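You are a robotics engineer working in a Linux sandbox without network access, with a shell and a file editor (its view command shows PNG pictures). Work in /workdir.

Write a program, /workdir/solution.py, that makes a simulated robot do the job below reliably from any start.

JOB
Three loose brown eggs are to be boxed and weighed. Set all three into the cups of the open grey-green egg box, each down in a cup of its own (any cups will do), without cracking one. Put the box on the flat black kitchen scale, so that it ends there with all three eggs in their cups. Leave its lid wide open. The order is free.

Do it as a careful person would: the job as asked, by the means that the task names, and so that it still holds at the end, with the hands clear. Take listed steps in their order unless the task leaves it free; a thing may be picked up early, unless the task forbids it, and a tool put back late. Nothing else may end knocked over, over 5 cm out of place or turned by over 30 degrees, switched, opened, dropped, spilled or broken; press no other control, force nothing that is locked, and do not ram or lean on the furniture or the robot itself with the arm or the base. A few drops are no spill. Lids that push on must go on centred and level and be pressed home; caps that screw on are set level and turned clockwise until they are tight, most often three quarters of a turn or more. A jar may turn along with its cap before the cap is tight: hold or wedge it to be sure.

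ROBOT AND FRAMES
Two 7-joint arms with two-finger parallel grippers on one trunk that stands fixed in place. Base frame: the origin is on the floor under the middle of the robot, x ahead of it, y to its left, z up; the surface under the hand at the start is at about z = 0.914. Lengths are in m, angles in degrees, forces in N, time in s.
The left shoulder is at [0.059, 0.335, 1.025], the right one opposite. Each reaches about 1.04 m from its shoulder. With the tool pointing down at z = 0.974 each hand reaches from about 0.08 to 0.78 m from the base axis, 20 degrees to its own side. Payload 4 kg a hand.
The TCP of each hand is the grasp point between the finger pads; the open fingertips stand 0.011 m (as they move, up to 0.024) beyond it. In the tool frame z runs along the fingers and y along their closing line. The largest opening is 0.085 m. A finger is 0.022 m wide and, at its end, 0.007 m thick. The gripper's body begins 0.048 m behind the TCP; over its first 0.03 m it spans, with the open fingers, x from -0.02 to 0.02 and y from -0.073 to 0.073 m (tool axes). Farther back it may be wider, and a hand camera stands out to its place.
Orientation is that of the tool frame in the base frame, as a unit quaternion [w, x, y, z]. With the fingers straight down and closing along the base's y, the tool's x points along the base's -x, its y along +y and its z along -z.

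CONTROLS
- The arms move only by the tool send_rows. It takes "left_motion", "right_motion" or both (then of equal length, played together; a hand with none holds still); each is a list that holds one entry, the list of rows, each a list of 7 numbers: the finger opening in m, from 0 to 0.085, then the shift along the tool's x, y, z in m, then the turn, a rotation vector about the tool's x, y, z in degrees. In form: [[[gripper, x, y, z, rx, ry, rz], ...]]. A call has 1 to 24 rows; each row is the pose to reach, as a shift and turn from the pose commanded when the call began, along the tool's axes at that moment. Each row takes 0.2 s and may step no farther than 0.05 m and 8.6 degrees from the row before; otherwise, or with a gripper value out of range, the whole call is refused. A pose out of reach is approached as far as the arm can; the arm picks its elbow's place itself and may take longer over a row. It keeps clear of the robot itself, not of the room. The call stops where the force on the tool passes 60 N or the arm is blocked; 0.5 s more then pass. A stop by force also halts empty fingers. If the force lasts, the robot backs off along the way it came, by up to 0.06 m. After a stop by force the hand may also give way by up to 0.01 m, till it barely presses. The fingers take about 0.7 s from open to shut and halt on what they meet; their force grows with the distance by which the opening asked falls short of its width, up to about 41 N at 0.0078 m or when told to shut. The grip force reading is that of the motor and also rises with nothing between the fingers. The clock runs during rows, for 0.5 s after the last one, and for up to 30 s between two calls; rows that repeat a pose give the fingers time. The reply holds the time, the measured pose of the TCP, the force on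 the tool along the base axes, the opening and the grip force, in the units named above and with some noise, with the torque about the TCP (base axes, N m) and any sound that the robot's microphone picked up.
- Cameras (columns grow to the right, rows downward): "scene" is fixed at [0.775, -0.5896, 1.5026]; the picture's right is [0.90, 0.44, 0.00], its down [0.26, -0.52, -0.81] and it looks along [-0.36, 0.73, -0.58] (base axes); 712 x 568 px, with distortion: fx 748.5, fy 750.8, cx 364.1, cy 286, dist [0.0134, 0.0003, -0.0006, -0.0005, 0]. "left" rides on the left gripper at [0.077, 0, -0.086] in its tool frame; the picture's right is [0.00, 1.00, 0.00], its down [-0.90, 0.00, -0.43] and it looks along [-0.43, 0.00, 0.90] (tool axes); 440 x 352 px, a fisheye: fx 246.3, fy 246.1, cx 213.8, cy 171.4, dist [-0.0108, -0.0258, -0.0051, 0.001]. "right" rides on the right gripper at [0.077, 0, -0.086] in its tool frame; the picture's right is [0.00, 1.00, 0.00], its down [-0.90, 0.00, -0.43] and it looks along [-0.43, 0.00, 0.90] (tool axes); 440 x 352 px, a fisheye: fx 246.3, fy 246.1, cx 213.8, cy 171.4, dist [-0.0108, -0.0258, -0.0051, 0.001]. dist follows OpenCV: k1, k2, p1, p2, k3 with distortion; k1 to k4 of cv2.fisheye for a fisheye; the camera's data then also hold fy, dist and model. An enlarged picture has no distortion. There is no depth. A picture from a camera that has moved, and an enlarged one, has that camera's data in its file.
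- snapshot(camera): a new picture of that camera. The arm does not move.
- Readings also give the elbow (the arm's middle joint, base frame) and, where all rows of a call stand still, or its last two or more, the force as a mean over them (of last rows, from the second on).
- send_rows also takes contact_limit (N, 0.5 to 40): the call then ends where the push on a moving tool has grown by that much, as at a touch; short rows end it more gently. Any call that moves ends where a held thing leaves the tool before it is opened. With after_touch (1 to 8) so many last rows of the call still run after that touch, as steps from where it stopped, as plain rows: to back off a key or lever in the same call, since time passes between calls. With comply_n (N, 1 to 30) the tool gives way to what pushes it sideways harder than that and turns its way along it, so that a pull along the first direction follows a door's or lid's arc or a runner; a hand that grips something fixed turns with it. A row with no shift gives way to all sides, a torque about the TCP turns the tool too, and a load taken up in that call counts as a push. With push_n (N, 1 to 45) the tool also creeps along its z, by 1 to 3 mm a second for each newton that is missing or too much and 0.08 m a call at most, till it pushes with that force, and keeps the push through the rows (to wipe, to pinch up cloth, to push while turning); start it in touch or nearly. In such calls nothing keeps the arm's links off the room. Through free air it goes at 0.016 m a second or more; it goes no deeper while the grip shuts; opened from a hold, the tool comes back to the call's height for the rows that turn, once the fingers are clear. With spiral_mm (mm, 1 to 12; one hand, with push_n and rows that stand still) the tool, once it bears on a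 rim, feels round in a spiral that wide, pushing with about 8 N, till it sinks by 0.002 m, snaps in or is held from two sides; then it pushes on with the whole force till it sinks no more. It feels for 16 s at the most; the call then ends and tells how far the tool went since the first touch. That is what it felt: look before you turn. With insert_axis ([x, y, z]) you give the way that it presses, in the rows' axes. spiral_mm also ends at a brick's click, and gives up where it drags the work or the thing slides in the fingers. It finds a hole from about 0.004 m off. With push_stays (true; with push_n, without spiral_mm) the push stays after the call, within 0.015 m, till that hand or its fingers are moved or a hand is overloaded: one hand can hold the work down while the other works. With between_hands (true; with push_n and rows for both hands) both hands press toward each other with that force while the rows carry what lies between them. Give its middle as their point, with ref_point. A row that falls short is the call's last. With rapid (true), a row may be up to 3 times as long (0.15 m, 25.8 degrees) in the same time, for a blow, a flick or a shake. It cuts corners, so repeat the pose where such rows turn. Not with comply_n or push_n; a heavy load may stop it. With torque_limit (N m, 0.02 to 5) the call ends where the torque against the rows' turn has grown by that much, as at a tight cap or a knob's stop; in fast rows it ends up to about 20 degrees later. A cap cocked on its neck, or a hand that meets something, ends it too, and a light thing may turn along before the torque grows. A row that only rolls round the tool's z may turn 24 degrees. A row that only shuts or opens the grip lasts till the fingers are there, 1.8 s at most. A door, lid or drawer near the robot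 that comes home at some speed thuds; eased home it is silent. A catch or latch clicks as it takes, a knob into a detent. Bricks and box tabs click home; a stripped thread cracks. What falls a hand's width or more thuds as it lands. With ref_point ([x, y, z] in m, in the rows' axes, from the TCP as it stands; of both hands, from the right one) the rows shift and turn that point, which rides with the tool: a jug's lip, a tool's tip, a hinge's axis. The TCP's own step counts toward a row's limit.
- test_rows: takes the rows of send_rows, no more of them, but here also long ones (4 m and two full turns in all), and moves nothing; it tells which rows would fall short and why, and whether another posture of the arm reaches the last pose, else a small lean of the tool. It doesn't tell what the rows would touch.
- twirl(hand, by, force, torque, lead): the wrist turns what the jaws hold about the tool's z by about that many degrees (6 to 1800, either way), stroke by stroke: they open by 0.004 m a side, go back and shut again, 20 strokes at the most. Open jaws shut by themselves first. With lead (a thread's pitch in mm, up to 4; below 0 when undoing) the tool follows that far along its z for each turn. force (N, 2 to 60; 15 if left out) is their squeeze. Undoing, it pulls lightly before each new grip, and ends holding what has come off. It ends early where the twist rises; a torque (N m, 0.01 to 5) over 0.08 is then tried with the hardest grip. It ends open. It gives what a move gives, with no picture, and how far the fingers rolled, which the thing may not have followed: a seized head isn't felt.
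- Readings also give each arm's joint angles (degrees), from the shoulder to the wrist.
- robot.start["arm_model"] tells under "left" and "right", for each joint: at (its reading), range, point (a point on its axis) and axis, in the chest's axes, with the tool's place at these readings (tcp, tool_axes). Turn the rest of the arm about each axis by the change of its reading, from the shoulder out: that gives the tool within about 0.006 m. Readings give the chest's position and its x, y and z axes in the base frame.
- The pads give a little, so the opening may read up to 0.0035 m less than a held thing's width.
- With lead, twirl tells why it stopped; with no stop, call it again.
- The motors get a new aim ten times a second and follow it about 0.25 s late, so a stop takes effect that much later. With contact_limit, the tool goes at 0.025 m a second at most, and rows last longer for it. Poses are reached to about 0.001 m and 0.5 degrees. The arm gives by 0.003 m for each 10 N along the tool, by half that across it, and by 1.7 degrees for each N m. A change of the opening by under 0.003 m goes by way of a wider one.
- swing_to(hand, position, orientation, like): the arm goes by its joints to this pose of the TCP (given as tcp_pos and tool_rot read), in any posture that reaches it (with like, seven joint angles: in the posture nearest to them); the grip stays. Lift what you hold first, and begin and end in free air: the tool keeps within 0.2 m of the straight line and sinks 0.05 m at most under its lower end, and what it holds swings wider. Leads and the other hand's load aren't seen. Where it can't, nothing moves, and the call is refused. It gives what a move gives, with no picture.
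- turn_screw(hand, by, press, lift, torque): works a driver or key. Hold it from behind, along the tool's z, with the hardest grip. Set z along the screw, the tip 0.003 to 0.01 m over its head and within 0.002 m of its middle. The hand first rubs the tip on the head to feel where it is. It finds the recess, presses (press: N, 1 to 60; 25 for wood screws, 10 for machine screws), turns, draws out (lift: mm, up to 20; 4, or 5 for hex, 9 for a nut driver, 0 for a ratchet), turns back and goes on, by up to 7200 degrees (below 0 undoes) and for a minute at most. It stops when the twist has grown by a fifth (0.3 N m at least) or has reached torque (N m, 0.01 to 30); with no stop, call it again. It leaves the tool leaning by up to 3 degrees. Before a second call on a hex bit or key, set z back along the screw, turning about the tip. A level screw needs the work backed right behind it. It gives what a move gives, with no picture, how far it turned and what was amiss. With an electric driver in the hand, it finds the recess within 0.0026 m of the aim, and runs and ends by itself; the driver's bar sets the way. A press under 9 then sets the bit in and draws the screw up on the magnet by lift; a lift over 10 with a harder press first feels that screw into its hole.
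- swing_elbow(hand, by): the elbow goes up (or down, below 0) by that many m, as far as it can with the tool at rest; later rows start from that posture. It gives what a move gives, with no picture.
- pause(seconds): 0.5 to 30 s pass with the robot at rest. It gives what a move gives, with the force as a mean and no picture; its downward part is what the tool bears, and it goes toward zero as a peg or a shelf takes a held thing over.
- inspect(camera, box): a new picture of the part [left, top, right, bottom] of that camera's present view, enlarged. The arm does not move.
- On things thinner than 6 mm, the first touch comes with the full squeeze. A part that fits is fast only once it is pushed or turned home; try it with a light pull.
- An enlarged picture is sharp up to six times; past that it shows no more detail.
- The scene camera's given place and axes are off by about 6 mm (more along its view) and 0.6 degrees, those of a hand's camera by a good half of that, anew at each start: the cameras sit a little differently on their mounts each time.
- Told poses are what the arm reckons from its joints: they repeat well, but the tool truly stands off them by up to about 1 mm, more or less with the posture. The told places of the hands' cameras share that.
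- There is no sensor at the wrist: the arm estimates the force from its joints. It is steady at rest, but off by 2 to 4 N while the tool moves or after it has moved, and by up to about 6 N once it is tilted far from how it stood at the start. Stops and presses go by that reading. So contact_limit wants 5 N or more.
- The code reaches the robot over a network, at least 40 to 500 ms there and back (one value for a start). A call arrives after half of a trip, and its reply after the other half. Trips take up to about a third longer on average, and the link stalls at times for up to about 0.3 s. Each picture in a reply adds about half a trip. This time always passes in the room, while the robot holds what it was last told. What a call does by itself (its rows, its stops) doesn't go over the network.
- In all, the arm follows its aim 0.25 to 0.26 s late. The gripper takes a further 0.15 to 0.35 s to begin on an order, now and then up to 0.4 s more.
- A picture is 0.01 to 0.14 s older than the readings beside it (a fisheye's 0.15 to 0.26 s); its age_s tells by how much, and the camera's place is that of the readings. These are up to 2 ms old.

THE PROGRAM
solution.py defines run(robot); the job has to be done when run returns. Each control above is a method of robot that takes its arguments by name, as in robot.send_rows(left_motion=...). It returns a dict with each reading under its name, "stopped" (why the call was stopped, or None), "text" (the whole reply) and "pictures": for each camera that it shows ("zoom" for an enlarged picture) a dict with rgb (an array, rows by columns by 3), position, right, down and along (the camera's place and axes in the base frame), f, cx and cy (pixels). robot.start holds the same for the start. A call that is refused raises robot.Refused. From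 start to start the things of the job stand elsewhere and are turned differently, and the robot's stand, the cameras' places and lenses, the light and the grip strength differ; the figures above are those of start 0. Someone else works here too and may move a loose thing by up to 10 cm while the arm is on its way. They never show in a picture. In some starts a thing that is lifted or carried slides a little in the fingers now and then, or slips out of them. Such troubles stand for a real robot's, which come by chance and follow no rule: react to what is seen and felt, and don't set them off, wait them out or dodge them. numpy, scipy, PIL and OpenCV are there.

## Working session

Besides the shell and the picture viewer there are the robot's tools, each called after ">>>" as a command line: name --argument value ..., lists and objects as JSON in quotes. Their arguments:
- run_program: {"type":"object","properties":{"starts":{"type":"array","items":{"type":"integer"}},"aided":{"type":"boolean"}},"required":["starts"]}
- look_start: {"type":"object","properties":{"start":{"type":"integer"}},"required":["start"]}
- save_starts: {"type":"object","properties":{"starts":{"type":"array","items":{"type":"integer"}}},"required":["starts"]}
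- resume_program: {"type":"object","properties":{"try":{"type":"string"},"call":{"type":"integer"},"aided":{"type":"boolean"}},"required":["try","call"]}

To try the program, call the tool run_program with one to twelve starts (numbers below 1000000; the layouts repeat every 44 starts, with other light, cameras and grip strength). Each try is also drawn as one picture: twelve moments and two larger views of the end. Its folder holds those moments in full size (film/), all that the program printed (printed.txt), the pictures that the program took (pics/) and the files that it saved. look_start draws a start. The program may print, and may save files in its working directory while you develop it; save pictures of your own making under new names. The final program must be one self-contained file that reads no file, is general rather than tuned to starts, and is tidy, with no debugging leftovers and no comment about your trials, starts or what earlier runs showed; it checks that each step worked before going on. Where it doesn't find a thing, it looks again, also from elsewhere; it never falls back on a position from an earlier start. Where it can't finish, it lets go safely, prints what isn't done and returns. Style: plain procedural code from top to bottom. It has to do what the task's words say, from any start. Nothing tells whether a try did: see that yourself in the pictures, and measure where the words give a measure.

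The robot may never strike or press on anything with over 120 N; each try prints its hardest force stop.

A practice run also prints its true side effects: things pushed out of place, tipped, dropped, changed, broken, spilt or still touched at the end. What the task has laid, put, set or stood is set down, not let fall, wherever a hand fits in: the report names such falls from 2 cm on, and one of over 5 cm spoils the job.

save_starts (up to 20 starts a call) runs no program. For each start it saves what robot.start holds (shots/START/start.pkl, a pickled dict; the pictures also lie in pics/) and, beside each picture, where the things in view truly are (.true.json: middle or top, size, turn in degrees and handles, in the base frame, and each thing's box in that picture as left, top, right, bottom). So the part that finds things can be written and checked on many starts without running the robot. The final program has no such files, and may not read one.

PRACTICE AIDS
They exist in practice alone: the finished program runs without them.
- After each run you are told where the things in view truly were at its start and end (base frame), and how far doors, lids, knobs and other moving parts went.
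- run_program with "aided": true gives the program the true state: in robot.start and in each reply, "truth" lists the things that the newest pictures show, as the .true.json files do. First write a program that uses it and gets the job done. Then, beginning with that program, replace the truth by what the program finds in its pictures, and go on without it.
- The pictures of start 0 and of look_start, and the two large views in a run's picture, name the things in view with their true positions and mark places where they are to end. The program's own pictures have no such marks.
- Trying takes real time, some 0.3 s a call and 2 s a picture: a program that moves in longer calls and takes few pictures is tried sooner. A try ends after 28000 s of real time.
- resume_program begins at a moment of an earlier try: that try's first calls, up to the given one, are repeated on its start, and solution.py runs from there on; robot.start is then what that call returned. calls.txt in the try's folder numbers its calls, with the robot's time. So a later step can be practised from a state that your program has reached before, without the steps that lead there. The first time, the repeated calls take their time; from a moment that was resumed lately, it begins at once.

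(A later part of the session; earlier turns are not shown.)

View /workdir/runs/057_start126/film.png

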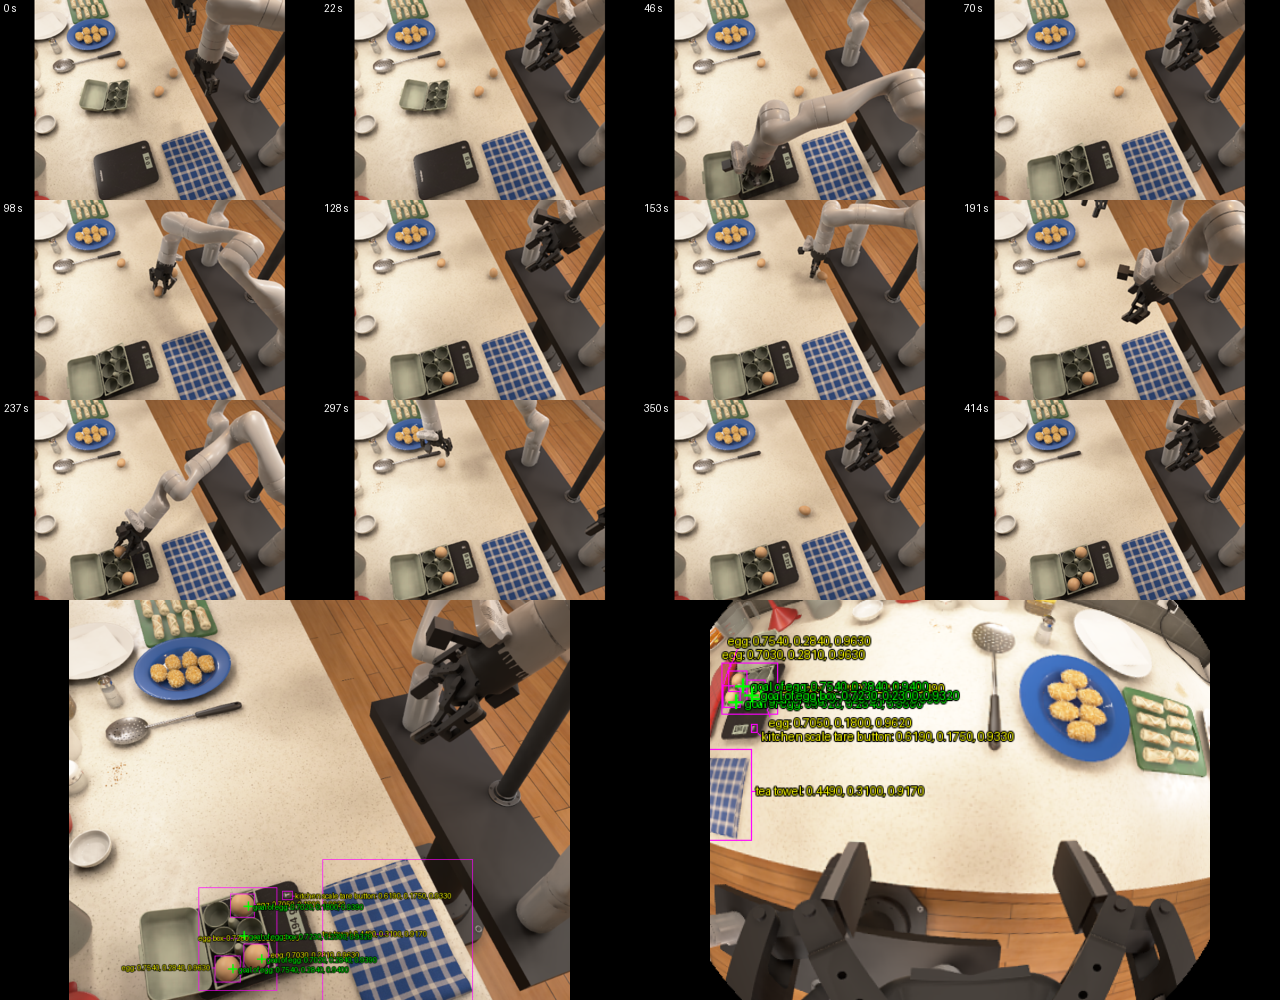

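>>> run_program --starts '[136,137,138,139,140,141,142,143,144,145,146,147]'

```text
start 136: the program ran to its end; ended at 209 s after 131 calls; force stops 0; side effects: none; picture: runs/058_start136/film.png
truly, at the start (base frame, m): egg middle [0.349, 0.145, 0.933], turned -150.0 degrees; egg box middle [0.437, -0.094, 0.943], turned 173.0 degrees; egg middle [0.646, 0.044, 0.941], turned -3.0 degrees; egg middle [0.479, -0.471, 0.933], turned -170.0 degrees; kitchen scale pan top [0.723, 0.23, 0.932], turned -90.0 degrees; egg box lid middle [0.423, -0.207, 0.935], turned to 150.0 degrees (shut 0.0, open 150.0); tea towel middle [0.449, 0.31, 0.917], its own corners [[0.354, 0.172, 0.915], [0.36, 0.171, 0.917], [0.36, 0.181, 0.918], [0.357, 0.182, 0.919]], 26% lying open; kitchen scale tare button middle [0.619, 0.175, 0.933], slid to -0.0 (shut 0.0, open 0.002); kitchen scale middle [0.705, 0.23, 0.923], turned -90.0 degrees
truly, at the end (base frame, m): egg middle [0.67, 0.198, 0.963], turned -60.0 degrees; egg box middle [0.718, 0.229, 0.949], turned -121.0 degrees; egg middle [0.714, 0.175, 0.963], turned 17.0 degrees; egg middle [0.765, 0.26, 0.962], turned 173.0 degrees; kitchen scale pan top [0.723, 0.23, 0.932], turned -90.0 degrees; tea towel middle [0.449, 0.31, 0.917], its own corners [[0.354, 0.172, 0.915], [0.36, 0.171, 0.917], [0.36, 0.181, 0.918], [0.357, 0.182, 0.919]], 26% lying open; kitchen scale tare button middle [0.619, 0.175, 0.933], slid to -0.0 (shut 0.0, open 0.002)
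truly, parts that move: egg box lid turns from 0 (shut) to 150 (open) degrees: 150 at the start, 150 to 150 on the way, 150 at the end; kitchen scale tare button slides from 0 (shut) to 2 (open) mm: -0 at the start, -0 to -0 on the way, -0 at the end
The box is on the scale with all three eggs in their cups.

start 137: the program ran to its end; ended at 242 s after 153 calls; force stops 0; side effects: none; picture: runs/058_start137/film.png
truly, at the start (base frame, m): egg middle [0.494, -0.012, 0.933], turned -22.0 degrees; egg box middle [0.567, -0.29, 0.943], turned -97.0 degrees; egg middle [0.688, 0.072, 0.941], turned 18.0 degrees; egg middle [0.479, -0.063, 0.933], turned -161.0 degrees; kitchen scale pan top [0.773, 0.23, 0.932], turned -90.0 degrees; tea towel middle [0.499, 0.31, 0.917], its own corners [[0.404, 0.172, 0.915], [0.41, 0.171, 0.917], [0.41, 0.181, 0.918], [0.407, 0.183, 0.919]], 26% lying open; egg box lid middle [0.68, -0.303, 0.935], turned to 150.0 degrees (shut 0.0, open 150.0); kitchen scale tare button middle [0.669, 0.175, 0.933], slid to -0.0 (shut 0.0, open 0.002)
truly, at the end (base frame, m): egg middle [0.784, 0.279, 0.963], turned 15.0 degrees; egg box middle [0.761, 0.228, 0.949], turned -88.0 degrees; egg middle [0.735, 0.277, 0.963], turned 35.0 degrees; egg middle [0.738, 0.178, 0.963], turned 151.0 degrees; kitchen scale pan top [0.773, 0.23, 0.932], turned -90.0 degrees; tea towel middle [0.499, 0.31, 0.917], its own corners [[0.404, 0.172, 0.915], [0.41, 0.171, 0.917], [0.41, 0.181, 0.918], [0.407, 0.183, 0.919]], 26% lying open
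truly, parts that move: egg box lid turns from 0 (shut) to 150 (open) degrees: 150 at the start, 150 to 150 on the way, 150 at the end; kitchen scale tare button slides from 0 (shut) to 2 (open) mm: -0 at the start, -0 to -0 on the way, -0 at the end
The box is on the scale with all three eggs in their cups.

start 138: the program ran to its end; ended at 376 s after 190 calls; force stops 0; side effects: none; picture: runs/058_start138/film.png
truly, at the start (base frame, m): egg middle [0.745, 0.111, 0.933], turned 37.0 degrees; egg box middle [0.634, -0.184, 0.943], turned -85.0 degrees; egg middle [0.594, 0.1, 0.941], turned 104.0 degrees; egg middle [0.516, -0.239, 0.933], turned -74.0 degrees; kitchen scale pan top [0.773, 0.23, 0.932], turned -90.0 degrees; tea towel middle [0.499, 0.31, 0.917], its own corners [[0.404, 0.172, 0.915], [0.41, 0.171, 0.917], [0.41, 0.181, 0.918], [0.407, 0.182, 0.919]], 26% lying open; kitchen scale tare button middle [0.669, 0.175, 0.933], slid to -0.0 (shut 0.0, open 0.002)
truly, at the end (base frame, m): egg middle [0.791, 0.178, 0.962], turned 14.0 degrees; egg box middle [0.764, 0.228, 0.949], turned -89.0 degrees; egg middle [0.74, 0.178, 0.963], turned 96.0 degrees; egg middle [0.739, 0.279, 0.963], turned 75.0 degrees; kitchen scale pan top [0.773, 0.23, 0.932], turned -90.0 degrees; tea towel middle [0.499, 0.31, 0.917], its own corners [[0.404, 0.172, 0.915], [0.41, 0.171, 0.917], [0.41, 0.181, 0.918], [0.407, 0.182, 0.919]], 26% lying open
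truly, parts that move: kitchen scale tare button slides from 0 (shut) to 2 (open) mm: -0 at the start, -0 to -0 on the way, -0 at the end; egg box lid turns from 0 (shut) to 150 (open) degrees: 150 at the start, 150 to 150 on the way, 150 at the end; dial turns from 0 (shut) to 355 (open) degrees: 0 at the start, 0 to 0 on the way, 0 at the end
The box is on the scale with all three eggs in their cups.

start 139: the program ran to its end; ended at 353 s after 197 calls; force stops 0; side effects: none; picture: runs/058_start139/film.png
truly, at the start (base frame, m): egg middle [0.606, -0.044, 0.933], turned 156.0 degrees; egg box middle [0.415, -0.064, 0.943], turned 155.0 degrees; egg middle [0.557, 0.061, 0.941], turned -17.0 degrees; egg middle [0.433, -0.361, 0.933], turned -67.0 degrees; kitchen scale pan top [0.723, 0.28, 0.932], turned -90.0 degrees; egg box lid middle [0.367, -0.167, 0.935], turned to 150.0 degrees (shut 0.0, open 150.0); kitchen scale tare button middle [0.619, 0.225, 0.933], slid to -0.0 (shut 0.0, open 0.002); tea towel middle [0.449, 0.36, 0.917], its own corners [[0.354, 0.222, 0.915], [0.36, 0.221, 0.917], [0.36, 0.231, 0.918], [0.357, 0.232, 0.919]], 26% lying open; kitchen scale middle [0.705, 0.28, 0.923], turned -90.0 degrees; skimmer middle [0.765, -0.335, 0.923], turned 1.0 degrees
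truly, at the end (base frame, m): egg middle [0.738, 0.338, 0.962], turned 33.0 degrees; egg box middle [0.72, 0.284, 0.949], turned -135.0 degrees; egg middle [0.703, 0.232, 0.963], turned -174.0 degrees; egg middle [0.665, 0.267, 0.963], turned -172.0 degrees; kitchen scale pan top [0.723, 0.28, 0.932], turned -90.0 degrees
truly, parts that move: egg box lid turns from 0 (shut) to 150 (open) degrees: 150 at the start, 150 to 150 on the way, 150 at the end; kitchen scale tare button slides from 0 (shut) to 2 (open) mm: -0 at the start, -0 to -0 on the way, -0 at the end; dial turns from 0 (shut) to 355 (open) degrees: 0 at the start, 0 to 0 on the way, 0 at the end
The box is on the scale with all three eggs in their cups.

start 140: the program ran to its end; ended at 303 s after 189 calls; force stops 0; side effects: none; picture: runs/058_start140/film.png
truly, at the start (base frame, m): egg middle [0.354, 0.103, 0.933], turned -95.0 degrees; egg box middle [0.594, -0.275, 0.943], turned -145.0 degrees; egg middle [0.447, -0.129, 0.941], turned -66.0 degrees; egg middle [0.464, -0.483, 0.933], turned -92.0 degrees; kitchen scale pan top [0.723, 0.18, 0.932], turned -90.0 degrees; kitchen scale tare button middle [0.619, 0.125, 0.933], slid to -0.0 (shut 0.0, open 0.002); tea towel middle [0.449, 0.26, 0.917], its own corners [[0.354, 0.122, 0.915], [0.36, 0.121, 0.917], [0.36, 0.131, 0.918], [0.357, 0.132, 0.919]], 26% lying open; kitchen scale middle [0.705, 0.18, 0.923], turned -90.0 degrees; egg box lid middle [0.659, -0.368, 0.935], turned to 150.0 degrees (shut 0.0, open 150.0)
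truly, at the end (base frame, m): egg middle [0.679, 0.141, 0.963], turned -47.0 degrees; egg box middle [0.717, 0.184, 0.949], turned -106.0 degrees; egg middle [0.706, 0.238, 0.963], turned -20.0 degrees; egg middle [0.728, 0.13, 0.963], turned 119.0 degrees; kitchen scale pan top [0.723, 0.18, 0.932], turned -90.0 degrees; tea towel middle [0.449, 0.26, 0.917], its own corners [[0.354, 0.122, 0.915], [0.36, 0.121, 0.917], [0.36, 0.131, 0.918], [0.357, 0.132, 0.919]], 26% lying open; kitchen scale tare button middle [0.619, 0.125, 0.933], slid to -0.0 (shut 0.0, open 0.002)
truly, parts that move: kitchen scale tare button slides from 0 (shut) to 2 (open) mm: -0 at the start, -0 to -0 on the way, -0 at the end; egg box lid turns from 0 (shut) to 150 (open) degrees: 150 at the start, 150 to 150 on the way, 150 at the end
The box is on the scale with all three eggs in their cups.

start 141: the program ran to its end; ended at 266 s after 162 calls; force stops 0; side effects: none; picture: runs/058_start141/film.png
truly, at the start (base frame, m): egg middle [0.404, 0.041, 0.933], turned 16.0 degrees; egg box middle [0.701, 0.036, 0.943], turned -121.0 degrees; egg middle [0.399, -0.016, 0.941], turned 176.0 degrees; egg middle [0.409, -0.107, 0.933], turned -71.0 degrees; kitchen scale pan top [0.723, 0.28, 0.932], turned -90.0 degrees; tea towel middle [0.449, 0.36, 0.917], its own corners [[0.354, 0.222, 0.915], [0.36, 0.221, 0.917], [0.36, 0.231, 0.918], [0.357, 0.233, 0.919]], 26% lying open; kitchen scale tare button middle [0.619, 0.225, 0.933], slid to -0.0 (shut 0.0, open 0.002); egg box lid middle [0.799, -0.022, 0.935], turned to 150.0 degrees (shut 0.0, open 150.0); skimmer middle [0.765, -0.335, 0.923], turned 1.0 degrees
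truly, at the end (base frame, m): egg middle [0.679, 0.239, 0.963], turned -2.0 degrees; egg box middle [0.718, 0.281, 0.949], turned -106.0 degrees; egg middle [0.729, 0.225, 0.963], turned -140.0 degrees; egg middle [0.708, 0.337, 0.963], turned 103.0 degrees; kitchen scale pan top [0.723, 0.28, 0.932], turned -90.0 degrees
truly, parts that move: kitchen scale tare button slides from 0 (shut) to 2 (open) mm: -0 at the start, -0 to -0 on the way, -0 at the end; egg box lid turns from 0 (shut) to 150 (open) degrees: 150 at the start, 150 to 150 on the way, 150 at the end; tomato ketchup bottle flip lid turns from 0 (shut) to 150 (open) degrees: -0 at the start, -0 to -0 on the way, -0 at the end; dial turns from 0 (shut) to 355 (open) degrees: 0 at the start, 0 to 0 on the way, 0 at the end
The box is on the scale with all three eggs in their cups.

start 142: the program ran to its end; ended at 296 s after 189 calls; force stops 0; side effects: none; picture: runs/058_start142/film.png
truly, at the start (base frame, m): egg middle [0.61, -0.045, 0.933], turned -26.0 degrees; egg box middle [0.369, -0.123, 0.943], turned -170.0 degrees; egg middle [0.363, 0.008, 0.941], turned 162.0 degrees; egg middle [0.462, -0.349, 0.933], turned -27.0 degrees; kitchen scale pan top [0.673, 0.23, 0.932], turned -90.0 degrees; egg box lid middle [0.389, -0.235, 0.935], turned to 150.0 degrees (shut 0.0, open 150.0); kitchen scale tare button middle [0.569, 0.175, 0.933], slid to -0.0 (shut 0.0, open 0.002); tea towel middle [0.399, 0.31, 0.917], its own corners [[0.304, 0.172, 0.915], [0.31, 0.171, 0.917], [0.31, 0.181, 0.918], [0.307, 0.182, 0.919]], 26% lying open; kitchen scale middle [0.655, 0.23, 0.923], turned -90.0 degrees
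truly, at the end (base frame, m): egg middle [0.633, 0.187, 0.963], turned -4.0 degrees; egg box middle [0.669, 0.229, 0.949], turned -105.0 degrees; egg middle [0.707, 0.272, 0.962], turned 36.0 degrees; egg middle [0.659, 0.286, 0.962], turned 122.0 degrees; kitchen scale pan top [0.673, 0.23, 0.932], turned -90.0 degrees; kitchen scale tare button middle [0.569, 0.175, 0.933], slid to -0.0 (shut 0.0, open 0.002); tea towel middle [0.399, 0.31, 0.917], its own corners [[0.304, 0.172, 0.915], [0.31, 0.171, 0.917], [0.31, 0.181, 0.918], [0.307, 0.182, 0.919]], 26% lying open
truly, parts that move: egg box lid turns from 0 (shut) to 150 (open) degrees: 150 at the start, 150 to 150 on the way, 150 at the end; kitchen scale tare button slides from 0 (shut) to 2 (open) mm: -0 at the start, -0 to -0 on the way, -0 at the end; tomato ketchup bottle flip lid turns from 0 (shut) to 150 (open) degrees: -0 at the start, -0 to -0 on the way, -0 at the end; dial turns from 0 (shut) to 355 (open) degrees: 0 at the start, 0 to 0 on the way, 0 at the end
The box is on the scale with all three eggs in their cups.

start 143: the program ran to its end; ended at 229 s after 128 calls; force stops 0; side effects: none; picture: runs/058_start143/film.png
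truly, at the start (base frame, m): egg middle [0.604, 0.148, 0.933], turned 158.0 degrees; egg box middle [0.653, -0.135, 0.943], turned -180.0 degrees; egg middle [0.658, 0.107, 0.941], turned 85.0 degrees; egg middle [0.565, -0.307, 0.933], turned -72.0 degrees; kitchen scale pan top [0.723, 0.28, 0.932], turned -90.0 degrees; kitchen scale tare button middle [0.619, 0.225, 0.933], slid to -0.0 (shut 0.0, open 0.002); tea towel middle [0.449, 0.36, 0.917], its own corners [[0.354, 0.222, 0.915], [0.36, 0.221, 0.917], [0.36, 0.231, 0.918], [0.357, 0.233, 0.919]], 26% lying open; egg box lid middle [0.653, -0.248, 0.935], turned to 150.0 degrees (shut 0.0, open 150.0); kitchen scale middle [0.705, 0.28, 0.923], turned -90.0 degrees; skimmer middle [0.765, -0.335, 0.923], turned 1.0 degrees; raw chicken nugget middle [0.65, -0.52, 0.933], turned -89.0 degrees; raw chicken nugget middle [0.692, -0.486, 0.933], turned 94.0 degrees
truly, at the end (base frame, m): egg middle [0.741, 0.337, 0.963], turned -91.0 degrees; egg box middle [0.722, 0.282, 0.949], turned -134.0 degrees; egg middle [0.703, 0.23, 0.963], turned 83.0 degrees; egg middle [0.669, 0.263, 0.963], turned 127.0 degrees; kitchen scale pan top [0.723, 0.28, 0.932], turned -90.0 degrees
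truly, parts that move: kitchen scale tare button slides from 0 (shut) to 2 (open) mm: -0 at the start, -0 to -0 on the way, -0 at the end; egg box lid turns from 0 (shut) to 150 (open) degrees: 150 at the start, 150 to 150 on the way, 150 at the end; dial turns from 0 (shut) to 355 (open) degrees: 0 at the start, 0 to 0 on the way, 0 at the end
The box is on the scale with all three eggs in their cups.

start 144: the program ran to its end; ended at 341 s after 218 calls; force stops 0; side effects: none; picture: runs/058_start144/film.png
truly, at the start (base frame, m): egg middle [0.758, -0.013, 0.933], turned -27.0 degrees; egg box middle [0.726, -0.207, 0.943], turned -96.0 degrees; egg middle [0.593, -0.02, 0.941], turned 99.0 degrees; egg middle [0.406, -0.249, 0.933], turned -16.0 degrees; kitchen scale pan top [0.773, 0.18, 0.932], turned -90.0 degrees; tea towel middle [0.499, 0.26, 0.917], its own corners [[0.404, 0.122, 0.915], [0.41, 0.121, 0.917], [0.41, 0.131, 0.918], [0.407, 0.133, 0.919]], 26% lying open; kitchen scale tare button middle [0.669, 0.125, 0.933], slid to -0.0 (shut 0.0, open 0.002)
truly, at the end (base frame, m): egg middle [0.741, 0.129, 0.963], turned -16.0 degrees; egg box middle [0.765, 0.181, 0.949], turned -89.0 degrees; egg middle [0.74, 0.233, 0.963], turned 173.0 degrees; egg middle [0.788, 0.234, 0.963], turned 176.0 degrees; kitchen scale pan top [0.773, 0.18, 0.932], turned -90.0 degrees; tea towel middle [0.499, 0.26, 0.917], its own corners [[0.404, 0.122, 0.915], [0.41, 0.121, 0.917], [0.41, 0.131, 0.918], [0.407, 0.133, 0.919]], 26% lying open
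truly, parts that move: kitchen scale tare button slides from 0 (shut) to 2 (open) mm: -0 at the start, -0 to -0 on the way, -0 at the end; egg box lid turns from 0 (shut) to 150 (open) degrees: 150 at the start, 150 to 150 on the way, 150 at the end; dial turns from 0 (shut) to 355 (open) degrees: 0 at the start, 0 to 0 on the way, 0 at the end; tomato ketchup bottle flip lid turns from 0 (shut) to 150 (open) degrees: -0 at the start, -0 to -0 on the way, -0 at the end
The box is on the scale with all three eggs in their cups.

start 145: the program ran to its end; ended at 239 s after 131 calls; force stops 0; side effects: none; picture: runs/058_start145/film.png
truly, at the start (base frame, m): egg middle [0.592, 0.104, 0.933], turned 149.0 degrees; egg box middle [0.595, -0.134, 0.943], turned 129.0 degrees; egg middle [0.388, -0.035, 0.941], turned 94.0 degrees; egg middle [0.365, -0.324, 0.933], turned 130.0 degrees; kitchen scale pan top [0.673, 0.23, 0.932], turned -90.0 degrees; egg box lid middle [0.507, -0.206, 0.935], turned to 150.0 degrees (shut 0.0, open 150.0); tea towel middle [0.399, 0.31, 0.917], its own corners [[0.304, 0.172, 0.915], [0.31, 0.171, 0.917], [0.31, 0.181, 0.918], [0.307, 0.182, 0.919]], 26% lying open; kitchen scale tare button middle [0.569, 0.175, 0.933], slid to -0.0 (shut 0.0, open 0.002); skimmer middle [0.715, -0.385, 0.923], turned 1.0 degrees; kitchen scale middle [0.655, 0.23, 0.923], turned -90.0 degrees
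truly, at the end (base frame, m): egg middle [0.692, 0.276, 0.963], turned -90.0 degrees; egg box middle [0.675, 0.224, 0.949], turned -135.0 degrees; egg middle [0.622, 0.207, 0.963], turned 126.0 degrees; egg middle [0.657, 0.17, 0.963], turned 118.0 degrees; kitchen scale pan top [0.673, 0.23, 0.932], turned -90.0 degrees; kitchen scale tare button middle [0.569, 0.175, 0.933], slid to -0.0 (shut 0.0, open 0.002); tea towel middle [0.399, 0.31, 0.917], its own corners [[0.304, 0.172, 0.915], [0.31, 0.171, 0.917], [0.31, 0.181, 0.918], [0.307, 0.182, 0.919]], 26% lying open
truly, parts that move: egg box lid turns from 0 (shut) to 150 (open) degrees: 150 at the start, 150 to 150 on the way, 150 at the end; kitchen scale tare button slides from 0 (shut) to 2 (open) mm: -0 at the start, -0 to -0 on the way, -0 at the end; dial turns from 0 (shut) to 355 (open) degrees: 0 at the start, 0 to 0 on the way, 0 at the end; tomato ketchup bottle flip lid turns from 0 (shut) to 150 (open) degrees: -0 at the start, -0 to -0 on the way, -0 at the end
The box is on the scale with all three eggs in their cups.

start 146: the program ran to its end; ended at 400 s after 249 calls; force stops 0; side effects: none; picture: runs/058_start146/film.png
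truly, at the start (base frame, m): egg middle [0.729, -0.066, 0.941], turned -149.0 degrees; egg box middle [0.571, -0.165, 0.94], turned -75.0 degrees; egg middle [0.347, 0.056, 0.941], turned 88.0 degrees; egg middle [0.438, -0.046, 0.933], turned -39.0 degrees; kitchen scale pan top [0.723, 0.23, 0.932], turned -90.0 degrees; egg box lid middle [0.681, -0.135, 0.941], turned to 150.0 degrees (shut 0.0, open 150.0); tea towel middle [0.449, 0.31, 0.917], its own corners [[0.354, 0.172, 0.915], [0.36, 0.171, 0.917], [0.36, 0.181, 0.918], [0.357, 0.183, 0.919]], 26% lying open; kitchen scale tare button middle [0.619, 0.175, 0.933], slid to -0.0 (shut 0.0, open 0.002); skimmer middle [0.765, -0.385, 0.923], turned 1.0 degrees; kitchen scale middle [0.705, 0.23, 0.923], turned -90.0 degrees
truly, at the end (base frame, m): egg middle [0.756, 0.191, 0.963], turned -44.0 degrees; egg box middle [0.718, 0.233, 0.949], turned -74.0 degrees; egg middle [0.708, 0.178, 0.963], turned 112.0 degrees; egg middle [0.681, 0.275, 0.962], turned 136.0 degrees; kitchen scale pan top [0.723, 0.23, 0.932], turned -90.0 degrees; tea towel middle [0.449, 0.31, 0.917], its own corners [[0.354, 0.172, 0.915], [0.36, 0.171, 0.917], [0.36, 0.181, 0.918], [0.357, 0.183, 0.919]], 26% lying open; kitchen scale tare button middle [0.619, 0.175, 0.933], slid to -0.0 (shut 0.0, open 0.002)
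truly, parts that move: egg box lid turns from 0 (shut) to 150 (open) degrees: 150 at the start, 150 to 150 on the way, 150 at the end; kitchen scale tare button slides from 0 (shut) to 2 (open) mm: -0 at the start, -0 to -0 on the way, -0 at the end; dial turns from 0 (shut) to 355 (open) degrees: 0 at the start, 0 to 0 on the way, 0 at the end; tomato ketchup bottle flip lid turns from 0 (shut) to 150 (open) degrees: -0 at the start, -0 to -0 on the way, -0 at the end
The box is on the scale with all three eggs in their cups.

start 147: the program ran to its end; ended at 339 s after 166 calls; force stops 0; side effects: none; picture: runs/058_start147/film.png
truly, at the start (base frame, m): egg middle [0.736, 0.168, 0.933], turned -95.0 degrees; egg box middle [0.719, -0.025, 0.943], turned 111.0 degrees; egg middle [0.654, 0.141, 0.941], turned 149.0 degrees; egg middle [0.426, -0.143, 0.933], turned -44.0 degrees; kitchen scale pan top [0.723, 0.28, 0.932], turned -90.0 degrees; trivet middle [0.49, 0.67, 0.923], turned -90.0 degrees; egg box lid middle [0.613, -0.066, 0.935], turned to 150.0 degrees (shut 0.0, open 150.0); tea towel middle [0.449, 0.36, 0.917], its own corners [[0.354, 0.222, 0.915], [0.36, 0.221, 0.917], [0.36, 0.231, 0.918], [0.357, 0.233, 0.919]], 26% lying open
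truly, at the end (base frame, m): egg middle [0.67, 0.299, 0.963], turned -91.0 degrees; egg box middle [0.721, 0.274, 0.949], turned -1.0 degrees; egg middle [0.669, 0.251, 0.963], turned 164.0 degrees; egg middle [0.772, 0.249, 0.963], turned 136.0 degrees; kitchen scale pan top [0.723, 0.28, 0.932], turned -90.0 degrees
truly, parts that move: egg box lid turns from 0 (shut) to 150 (open) degrees: 150 at the start, 150 to 150 on the way, 150 at the end; kitchen scale tare button slides from 0 (shut) to 2 (open) mm: -0 at the start, -0 to -0 on the way, -0 at the end; dial turns from 0 (shut) to 355 (open) degrees: 0 at the start, 0 to 0 on the way, 0 at the end; tomato ketchup bottle flip lid turns from 0 (shut) to 150 (open) degrees: -0 at the start, -0 to -0 on the way, -0 at the end; left cupboard door turns from 0 (shut) to 108 (open) degrees: 0 at the start, 0 to 0 on the way, 0 at the end
The box is on the scale with all three eggs in their cups.
```

>>> run_program --starts '[148,149,150,151,152,153,154,155,156,157]'

```text
start 148: the program ran to its end; ended at 214 s after 133 calls; force stops 0; side effects: none; picture: runs/059_start148/film.png
truly, at the start (base frame, m): egg middle [0.753, 0.063, 0.933], turned 93.0 degrees; egg box middle [0.389, -0.234, 0.943], turned 43.0 degrees; egg middle [0.61, 0.139, 0.941], turned 98.0 degrees; egg middle [0.466, 0.017, 0.933], turned -113.0 degrees; kitchen scale pan top [0.723, 0.28, 0.932], turned -90.0 degrees; egg box lid middle [0.311, -0.152, 0.935], turned to 150.0 degrees (shut 0.0, open 150.0); trivet middle [0.49, 0.67, 0.923], turned -90.0 degrees; tea towel middle [0.449, 0.36, 0.917], its own corners [[0.354, 0.222, 0.915], [0.36, 0.221, 0.917], [0.36, 0.231, 0.918], [0.357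, 0.232, 0.919]], 26% lying open; skimmer middle [0.765, -0.335, 0.923], turned 1.0 degrees
truly, at the end (base frame, m): egg middle [0.741, 0.336, 0.963], turned 39.0 degrees; egg box middle [0.721, 0.282, 0.949], turned -135.0 degrees; egg middle [0.704, 0.229, 0.963], turned 97.0 degrees; egg middle [0.667, 0.265, 0.963], turned 165.0 degrees; kitchen scale pan top [0.723, 0.28, 0.932], turned -90.0 degrees
truly, parts that move: egg box lid turns from 0 (shut) to 150 (open) degrees: 150 at the start, 150 to 150 on the way, 150 at the end; kitchen scale tare button slides from 0 (shut) to 2 (open) mm: -0 at the start, -0 to -0 on the way, -0 at the end; tomato ketchup bottle flip lid turns from 0 (shut) to 150 (open) degrees: -0 at the start, -0 to -0 on the way, -0 at the end; dial turns from 0 (shut) to 355 (open) degrees: 0 at the start, 0 to 0 on the way, 0 at the end
The box is on the scale with all three eggs in their cups.

start 149: the program ran to its end; ended at 272 s after 131 calls; force stops 0; side effects: none; picture: runs/059_start149/film.png
truly, at the start (base frame, m): egg middle [0.529, 0.079, 0.933], turned -123.0 degrees; egg box middle [0.571, -0.117, 0.943], turned -143.0 degrees; egg middle [0.381, -0.116, 0.941], turned 96.0 degrees; egg middle [0.534, -0.293, 0.933], turned -71.0 degrees; kitchen scale pan top [0.673, 0.23, 0.932], turned -90.0 degrees; kitchen scale tare button middle [0.569, 0.175, 0.933], slid to -0.0 (shut 0.0, open 0.002); tea towel middle [0.399, 0.31, 0.917], its own corners [[0.304, 0.172, 0.915], [0.31, 0.171, 0.917], [0.31, 0.181, 0.918], [0.307, 0.183, 0.919]], 26% lying open; kitchen scale middle [0.655, 0.23, 0.923], turned -90.0 degrees; egg box lid middle [0.64, -0.207, 0.935], turned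 to 150.0 degrees (shut 0.0, open 150.0); skimmer middle [0.715, -0.385, 0.923], turned 1.0 degrees; raw chicken nugget middle [0.642, -0.536, 0.933], turned 94.0 degrees; raw chicken nugget middle [0.6, -0.57, 0.933], turned -89.0 degrees
truly, at the end (base frame, m): egg middle [0.66, 0.29, 0.962], turned -68.0 degrees; egg box middle [0.671, 0.234, 0.949], turned -106.0 degrees; egg middle [0.633, 0.192, 0.963], turned 134.0 degrees; egg middle [0.682, 0.177, 0.963], turned 115.0 degrees; kitchen scale pan top [0.673, 0.23, 0.932], turned -90.0 degrees; kitchen scale tare button middle [0.569, 0.175, 0.933], slid to -0.0 (shut 0.0, open 0.002); tea towel middle [0.399, 0.31, 0.917], its own corners [[0.304, 0.172, 0.915], [0.31, 0.171, 0.917], [0.31, 0.181, 0.918], [0.307, 0.183, 0.919]], 26% lying open
truly, parts that move: kitchen scale tare button slides from 0 (shut) to 2 (open) mm: -0 at the start, -0 to -0 on the way, -0 at the end; egg box lid turns from 0 (shut) to 150 (open) degrees: 150 at the start, 150 to 150 on the way, 150 at the end; dial turns from 0 (shut) to 355 (open) degrees: 0 at the start, 0 to 0 on the way, 0 at the end
The box is on the scale with all three eggs in their cups.

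start 150: the program ran to its end; ended at 313 s after 185 calls; force stops 0; side effects: none; picture: runs/059_start150/film.png
truly, at the start (base frame, m): egg middle [0.349, 0.013, 0.933], turned 9.0 degrees; egg box middle [0.752, -0.21, 0.943], turned -50.0 degrees; egg middle [0.558, -0.016, 0.941], turned -91.0 degrees; egg middle [0.502, -0.491, 0.933], turned -145.0 degrees; kitchen scale pan top [0.723, 0.23, 0.932], turned -90.0 degrees; tea towel middle [0.449, 0.31, 0.917], its own corners [[0.354, 0.172, 0.915], [0.36, 0.171, 0.917], [0.36, 0.181, 0.918], [0.357, 0.182, 0.919]], 26% lying open; kitchen scale tare button middle [0.619, 0.175, 0.933], slid to -0.0 (shut 0.0, open 0.002); kitchen scale middle [0.705, 0.23, 0.923], turned -90.0 degrees
truly, at the end (base frame, m): egg middle [0.684, 0.192, 0.962], turned -25.0 degrees; egg box middle [0.723, 0.233, 0.949], turned -107.0 degrees; egg middle [0.713, 0.287, 0.963], turned -67.0 degrees; egg middle [0.76, 0.276, 0.963], turned 162.0 degrees; kitchen scale pan top [0.723, 0.23, 0.932], turned -90.0 degrees; tea towel middle [0.449, 0.31, 0.917], its own corners [[0.354, 0.172, 0.915], [0.36, 0.171, 0.917], [0.36, 0.181, 0.918], [0.357, 0.182, 0.919]], 26% lying open; kitchen scale tare button middle [0.619, 0.175, 0.933], slid to -0.0 (shut 0.0, open 0.002)
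truly, parts that move: kitchen scale tare button slides from 0 (shut) to 2 (open) mm: -0 at the start, -0 to -0 on the way, -0 at the end; egg box lid turns from 0 (shut) to 150 (open) degrees: 150 at the start, 150 to 150 on the way, 150 at the end; dial turns from 0 (shut) to 355 (open) degrees: 0 at the start, 0 to 0 on the way, 0 at the end; tomato ketchup bottle flip lid turns from 0 (shut) to 150 (open) degrees: -0 at the start, -0 to -0 on the way, -0 at the end
The box is on the scale with all three eggs in their cups.

start 151: the program ran to its end; ended at 263 s after 165 calls; force stops 0; side effects: none; picture: runs/059_start151/film.png
truly, at the start (base frame, m): egg middle [0.517, 0.013, 0.933], turned 5.0 degrees; egg box middle [0.705, -0.127, 0.943], turned -59.0 degrees; egg middle [0.345, -0.144, 0.941], turned 178.0 degrees; egg middle [0.649, -0.253, 0.933], turned 38.0 degrees; kitchen scale pan top [0.723, 0.23, 0.932], turned -90.0 degrees; tea towel middle [0.449, 0.31, 0.917], its own corners [[0.354, 0.172, 0.915], [0.36, 0.171, 0.917], [0.36, 0.181, 0.918], [0.357, 0.183, 0.919]], 26% lying open; kitchen scale tare button middle [0.619, 0.175, 0.933], slid to -0.0 (shut 0.0, open 0.002); kitchen scale middle [0.705, 0.23, 0.923], turned -90.0 degrees
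truly, at the end (base frame, m): egg middle [0.674, 0.264, 0.963], turned 5.0 degrees; egg box middle [0.72, 0.233, 0.949], turned -60.0 degrees; egg middle [0.767, 0.202, 0.963], turned -116.0 degrees; egg middle [0.723, 0.175, 0.963], turned -175.0 degrees; kitchen scale pan top [0.723, 0.23, 0.932], turned -90.0 degrees; tea towel middle [0.449, 0.31, 0.917], its own corners [[0.354, 0.172, 0.915], [0.36, 0.171, 0.917], [0.36, 0.181, 0.918], [0.357, 0.183, 0.919]], 26% lying open; kitchen scale tare button middle [0.619, 0.175, 0.933], slid to -0.0 (shut 0.0, open 0.002)
truly, parts that move: kitchen scale tare button slides from 0 (shut) to 2 (open) mm: -0 at the start, -0 to -0 on the way, -0 at the end; egg box lid turns from 0 (shut) to 150 (open) degrees: 150 at the start, 150 to 150 on the way, 150 at the end; dial turns from 0 (shut) to 355 (open) degrees: 0 at the start, 0 to 0 on the way, 0 at the end; tomato ketchup bottle flip lid turns from 0 (shut) to 150 (open) degrees: -0 at the start, -0 to -0 on the way, -0 at the end
The box is on the scale with all three eggs in their cups.

start 152: the program ran to its end; ended at 210 s after 131 calls; force stops 0; side effects: none; picture: runs/059_start152/film.png
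truly, at the start (base frame, m): egg middle [0.718, 0.073, 0.933], turned 142.0 degrees; egg box middle [0.645, -0.112, 0.943], turned -117.0 degrees; egg middle [0.371, 0.02, 0.941], turned 88.0 degrees; egg middle [0.516, -0.083, 0.933], turned -44.0 degrees; kitchen scale pan top [0.723, 0.28, 0.932], turned -90.0 degrees; tea towel middle [0.449, 0.36, 0.917], its own corners [[0.354, 0.222, 0.915], [0.36, 0.221, 0.917], [0.36, 0.231, 0.918], [0.357, 0.232, 0.919]], 26% lying open; egg box lid middle [0.746, -0.163, 0.935], turned to 150.0 degrees (shut 0.0, open 150.0); kitchen scale tare button middle [0.619, 0.225, 0.933], slid to -0.0 (shut 0.0, open 0.002); skimmer middle [0.765, -0.335, 0.923], turned 1.0 degrees
truly, at the end (base frame, m): egg middle [0.705, 0.231, 0.963], turned -28.0 degrees; egg box middle [0.728, 0.282, 0.949], turned -89.0 degrees; egg middle [0.755, 0.232, 0.963], turned 115.0 degrees; egg middle [0.703, 0.333, 0.963], turned 75.0 degrees; kitchen scale pan top [0.723, 0.28, 0.932], turned -90.0 degrees
truly, parts that move: egg box lid turns from 0 (shut) to 150 (open) degrees: 150 at the start, 150 to 150 on the way, 150 at the end; kitchen scale tare button slides from 0 (shut) to 2 (open) mm: -0 at the start, -0 to -0 on the way, -0 at the end; dial turns from 0 (shut) to 355 (open) degrees: 0 at the start, 0 to 0 on the way, 0 at the end; tomato ketchup bottle flip lid turns from 0 (shut) to 150 (open) degrees: -0 at the start, -0 to -0 on the way, -0 at the end
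The box is on the scale with all three eggs in their cups.

start 153: the program ran to its end; ended at 281 s after 154 calls; force stops 0; side effects: none; picture: runs/059_start153/film.png
truly, at the start (base frame, m): egg middle [0.444, -0.051, 0.934], turned -48.0 degrees; egg box middle [0.631, -0.235, 0.943], turned 163.0 degrees; egg middle [0.659, -0.1, 0.941], turned 92.0 degrees; egg middle [0.44, -0.451, 0.933], turned 180.0 degrees; kitchen scale pan top [0.773, 0.23, 0.932], turned -90.0 degrees; tea towel middle [0.499, 0.31, 0.917], its own corners [[0.404, 0.172, 0.915], [0.41, 0.171, 0.917], [0.41, 0.181, 0.918], [0.407, 0.182, 0.919]], 26% lying open; egg box lid middle [0.598, -0.344, 0.936], turned to 150.0 degrees (shut 0.0, open 150.0); kitchen scale tare button middle [0.669, 0.175, 0.933], slid to -0.0 (shut 0.0, open 0.002)
truly, at the end (base frame, m): egg middle [0.72, 0.207, 0.963], turned -36.0 degrees; egg box middle [0.767, 0.236, 0.949], turned -122.0 degrees; egg middle [0.762, 0.181, 0.963], turned 104.0 degrees; egg middle [0.816, 0.265, 0.963], turned 150.0 degrees; kitchen scale pan top [0.773, 0.23, 0.932], turned -90.0 degrees; tea towel middle [0.499, 0.31, 0.917], its own corners [[0.404, 0.172, 0.915], [0.41, 0.171, 0.917], [0.41, 0.181, 0.918], [0.407, 0.182, 0.919]], 26% lying open
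truly, parts that move: egg box lid turns from 0 (shut) to 150 (open) degrees: 150 at the start, 150 to 150 on the way, 150 at the end; kitchen scale tare button slides from 0 (shut) to 2 (open) mm: -0 at the start, -0 to -0 on the way, -0 at the end; dial turns from 0 (shut) to 355 (open) degrees: 0 at the start, 0 to 0 on the way, 0 at the end
The box is on the scale with all three eggs in their cups.

start 154: the program ran to its end; ended at 237 s after 144 calls; force stops 0; side effects: none; picture: runs/059_start154/film.png
truly, at the start (base frame, m): egg middle [0.541, -0.118, 0.933], turned -164.0 degrees; egg box middle [0.707, -0.073, 0.943], turned -95.0 degrees; egg middle [0.58, -0.043, 0.941], turned 88.0 degrees; egg middle [0.61, -0.265, 0.933], turned -93.0 degrees; kitchen scale pan top [0.773, 0.18, 0.932], turned -90.0 degrees; tea towel middle [0.499, 0.26, 0.917], its own corners [[0.404, 0.122, 0.915], [0.41, 0.121, 0.917], [0.41, 0.131, 0.918], [0.407, 0.132, 0.919]], 26% lying open; kitchen scale tare button middle [0.669, 0.125, 0.933], slid to -0.0 (shut 0.0, open 0.002)
truly, at the end (base frame, m): egg middle [0.773, 0.124, 0.963], turned -115.0 degrees; egg box middle [0.771, 0.18, 0.949], turned -60.0 degrees; egg middle [0.767, 0.236, 0.963], turned 126.0 degrees; egg middle [0.725, 0.212, 0.962], turned 127.0 degrees; kitchen scale pan top [0.773, 0.18, 0.932], turned -90.0 degrees; tea towel middle [0.499, 0.26, 0.917], its own corners [[0.404, 0.122, 0.915], [0.41, 0.121, 0.917], [0.41, 0.131, 0.918], [0.407, 0.132, 0.919]], 26% lying open
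truly, parts that move: kitchen scale tare button slides from 0 (shut) to 2 (open) mm: -0 at the start, -0 to -0 on the way, -0 at the end; egg box lid turns from 0 (shut) to 150 (open) degrees: 150 at the start, 150 to 150 on the way, 150 at the end; tomato ketchup bottle flip lid turns from 0 (shut) to 150 (open) degrees: -0 at the start, -0 to -0 on the way, -0 at the end; dial turns from 0 (shut) to 355 (open) degrees: 0 at the start, 0 to 0 on the way, 0 at the end
The box is on the scale with all three eggs in their cups.

start 155: the program ran to its end; ended at 311 s after 176 calls; force stops 0; side effects: none; picture: runs/059_start155/film.png
truly, at the start (base frame, m): egg middle [0.457, 0.02, 0.933], turned 65.0 degrees; egg box middle [0.656, -0.093, 0.943], turned -128.0 degrees; egg middle [0.401, -0.177, 0.941], turned -82.0 degrees; egg middle [0.5, -0.491, 0.933], turned 123.0 degrees; kitchen scale pan top [0.773, 0.23, 0.932], turned -90.0 degrees; tea towel middle [0.499, 0.31, 0.917], its own corners [[0.404, 0.172, 0.915], [0.41, 0.171, 0.917], [0.41, 0.181, 0.918], [0.407, 0.182, 0.919]], 26% lying open; kitchen scale tare button middle [0.669, 0.175, 0.933], slid to -0.0 (shut 0.0, open 0.002)
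truly, at the end (base frame, m): egg middle [0.729, 0.189, 0.963], turned 0.0 degrees; egg box middle [0.767, 0.23, 0.949], turned -106.0 degrees; egg middle [0.757, 0.286, 0.963], turned -29.0 degrees; egg middle [0.776, 0.174, 0.963], turned 124.0 degrees; kitchen scale pan top [0.773, 0.23, 0.932], turned -90.0 degrees; tea towel middle [0.499, 0.31, 0.917], its own corners [[0.404, 0.172, 0.915], [0.41, 0.171, 0.917], [0.41, 0.181, 0.918], [0.407, 0.182, 0.919]], 26% lying open
truly, parts that move: kitchen scale tare button slides from 0 (shut) to 2 (open) mm: -0 at the start, -0 to -0 on the way, -0 at the end; egg box lid turns from 0 (shut) to 150 (open) degrees: 150 at the start, 150 to 150 on the way, 150 at the end
The box is on the scale with all three eggs in their cups.

start 156: the program ran to its end; ended at 333 s after 204 calls; force stops 0; side effects: none; picture: runs/059_start156/film.png
truly, at the start (base frame, m): egg middle [0.532, -0.126, 0.933], turned 125.0 degrees; egg box middle [0.734, -0.148, 0.943], turned -135.0 degrees; egg middle [0.364, 0.088, 0.941], turned 87.0 degrees; egg middle [0.455, -0.518, 0.933], turned 135.0 degrees; kitchen scale pan top [0.723, 0.18, 0.932], turned -90.0 degrees; tea towel middle [0.449, 0.26, 0.917], its own corners [[0.354, 0.122, 0.915], [0.36, 0.121, 0.917], [0.36, 0.131, 0.918], [0.357, 0.132, 0.919]], 26% lying open; kitchen scale tare button middle [0.619, 0.125, 0.933], slid to -0.0 (shut 0.0, open 0.002); kitchen scale middle [0.705, 0.18, 0.923], turned -90.0 degrees
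truly, at the end (base frame, m): egg middle [0.706, 0.237, 0.963], turned -130.0 degrees; egg box middle [0.719, 0.182, 0.949], turned -103.0 degrees; egg middle [0.683, 0.139, 0.963], turned 100.0 degrees; egg middle [0.756, 0.227, 0.963], turned 174.0 degrees; kitchen scale pan top [0.723, 0.18, 0.932], turned -90.0 degrees; tea towel middle [0.449, 0.26, 0.917], its own corners [[0.354, 0.122, 0.915], [0.36, 0.121, 0.917], [0.36, 0.131, 0.918], [0.357, 0.132, 0.919]], 26% lying open; kitchen scale tare button middle [0.619, 0.125, 0.933], slid to -0.0 (shut 0.0, open 0.002)
truly, parts that move: kitchen scale tare button slides from 0 (shut) to 2 (open) mm: -0 at the start, -0 to -0 on the way, -0 at the end; egg box lid turns from 0 (shut) to 150 (open) degrees: 150 at the start, 150 to 150 on the way, 150 at the end; dial turns from 0 (shut) to 355 (open) degrees: 0 at the start, 0 to 0 on the way, 0 at the end; tomato ketchup bottle flip lid turns from 0 (shut) to 150 (open) degrees: -0 at the start, -0 to -0 on the way, -0 at the end
The box is on the scale with all three eggs in their cups.

start 157: the program ran to its end; ended at 293 s after 176 calls; force stops 0; side effects: egg was let fall 2 cm into its place; picture: runs/059_start157/film.png
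truly, at the start (base frame, m): egg middle [0.811, 0.077, 0.933], turned 167.0 degrees; egg box middle [0.473, -0.208, 0.943], turned -51.0 degrees; egg middle [0.435, -0.066, 0.941], turned 41.0 degrees; egg middle [0.545, -0.47, 0.933], turned 157.0 degrees; kitchen scale pan top [0.773, 0.23, 0.932], turned -90.0 degrees; tea towel middle [0.499, 0.31, 0.917], its own corners [[0.404, 0.172, 0.915], [0.41, 0.171, 0.917], [0.41, 0.181, 0.918], [0.407, 0.183, 0.919]], 26% lying open; egg box lid middle [0.561, -0.136, 0.935], turned to 150.0 degrees (shut 0.0, open 150.0); kitchen scale tare button middle [0.669, 0.175, 0.933], slid to -0.0 (shut 0.0, open 0.002)
truly, at the end (base frame, m): egg middle [0.724, 0.258, 0.962], turned -75.0 degrees; egg box middle [0.771, 0.227, 0.949], turned -60.0 degrees; egg middle [0.817, 0.198, 0.963], turned 65.0 degrees; egg middle [0.774, 0.171, 0.963], turned -179.0 degrees; kitchen scale pan top [0.773, 0.23, 0.932], turned -90.0 degrees; tea towel middle [0.499, 0.31, 0.917], its own corners [[0.404, 0.172, 0.915], [0.41, 0.171, 0.917], [0.41, 0.181, 0.918], [0.407, 0.183, 0.919]], 26% lying open
truly, parts that move: egg box lid turns from 0 (shut) to 150 (open) degrees: 150 at the start, 150 to 150 on the way, 150 at the end; kitchen scale tare button slides from 0 (shut) to 2 (open) mm: -0 at the start, -0 to -0 on the way, -0 at the end; tomato ketchup bottle flip lid turns from 0 (shut) to 150 (open) degrees: -0 at the start, -0 to -0 on the way, -0 at the end
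The box is on the scale with all three eggs in their cups.
```

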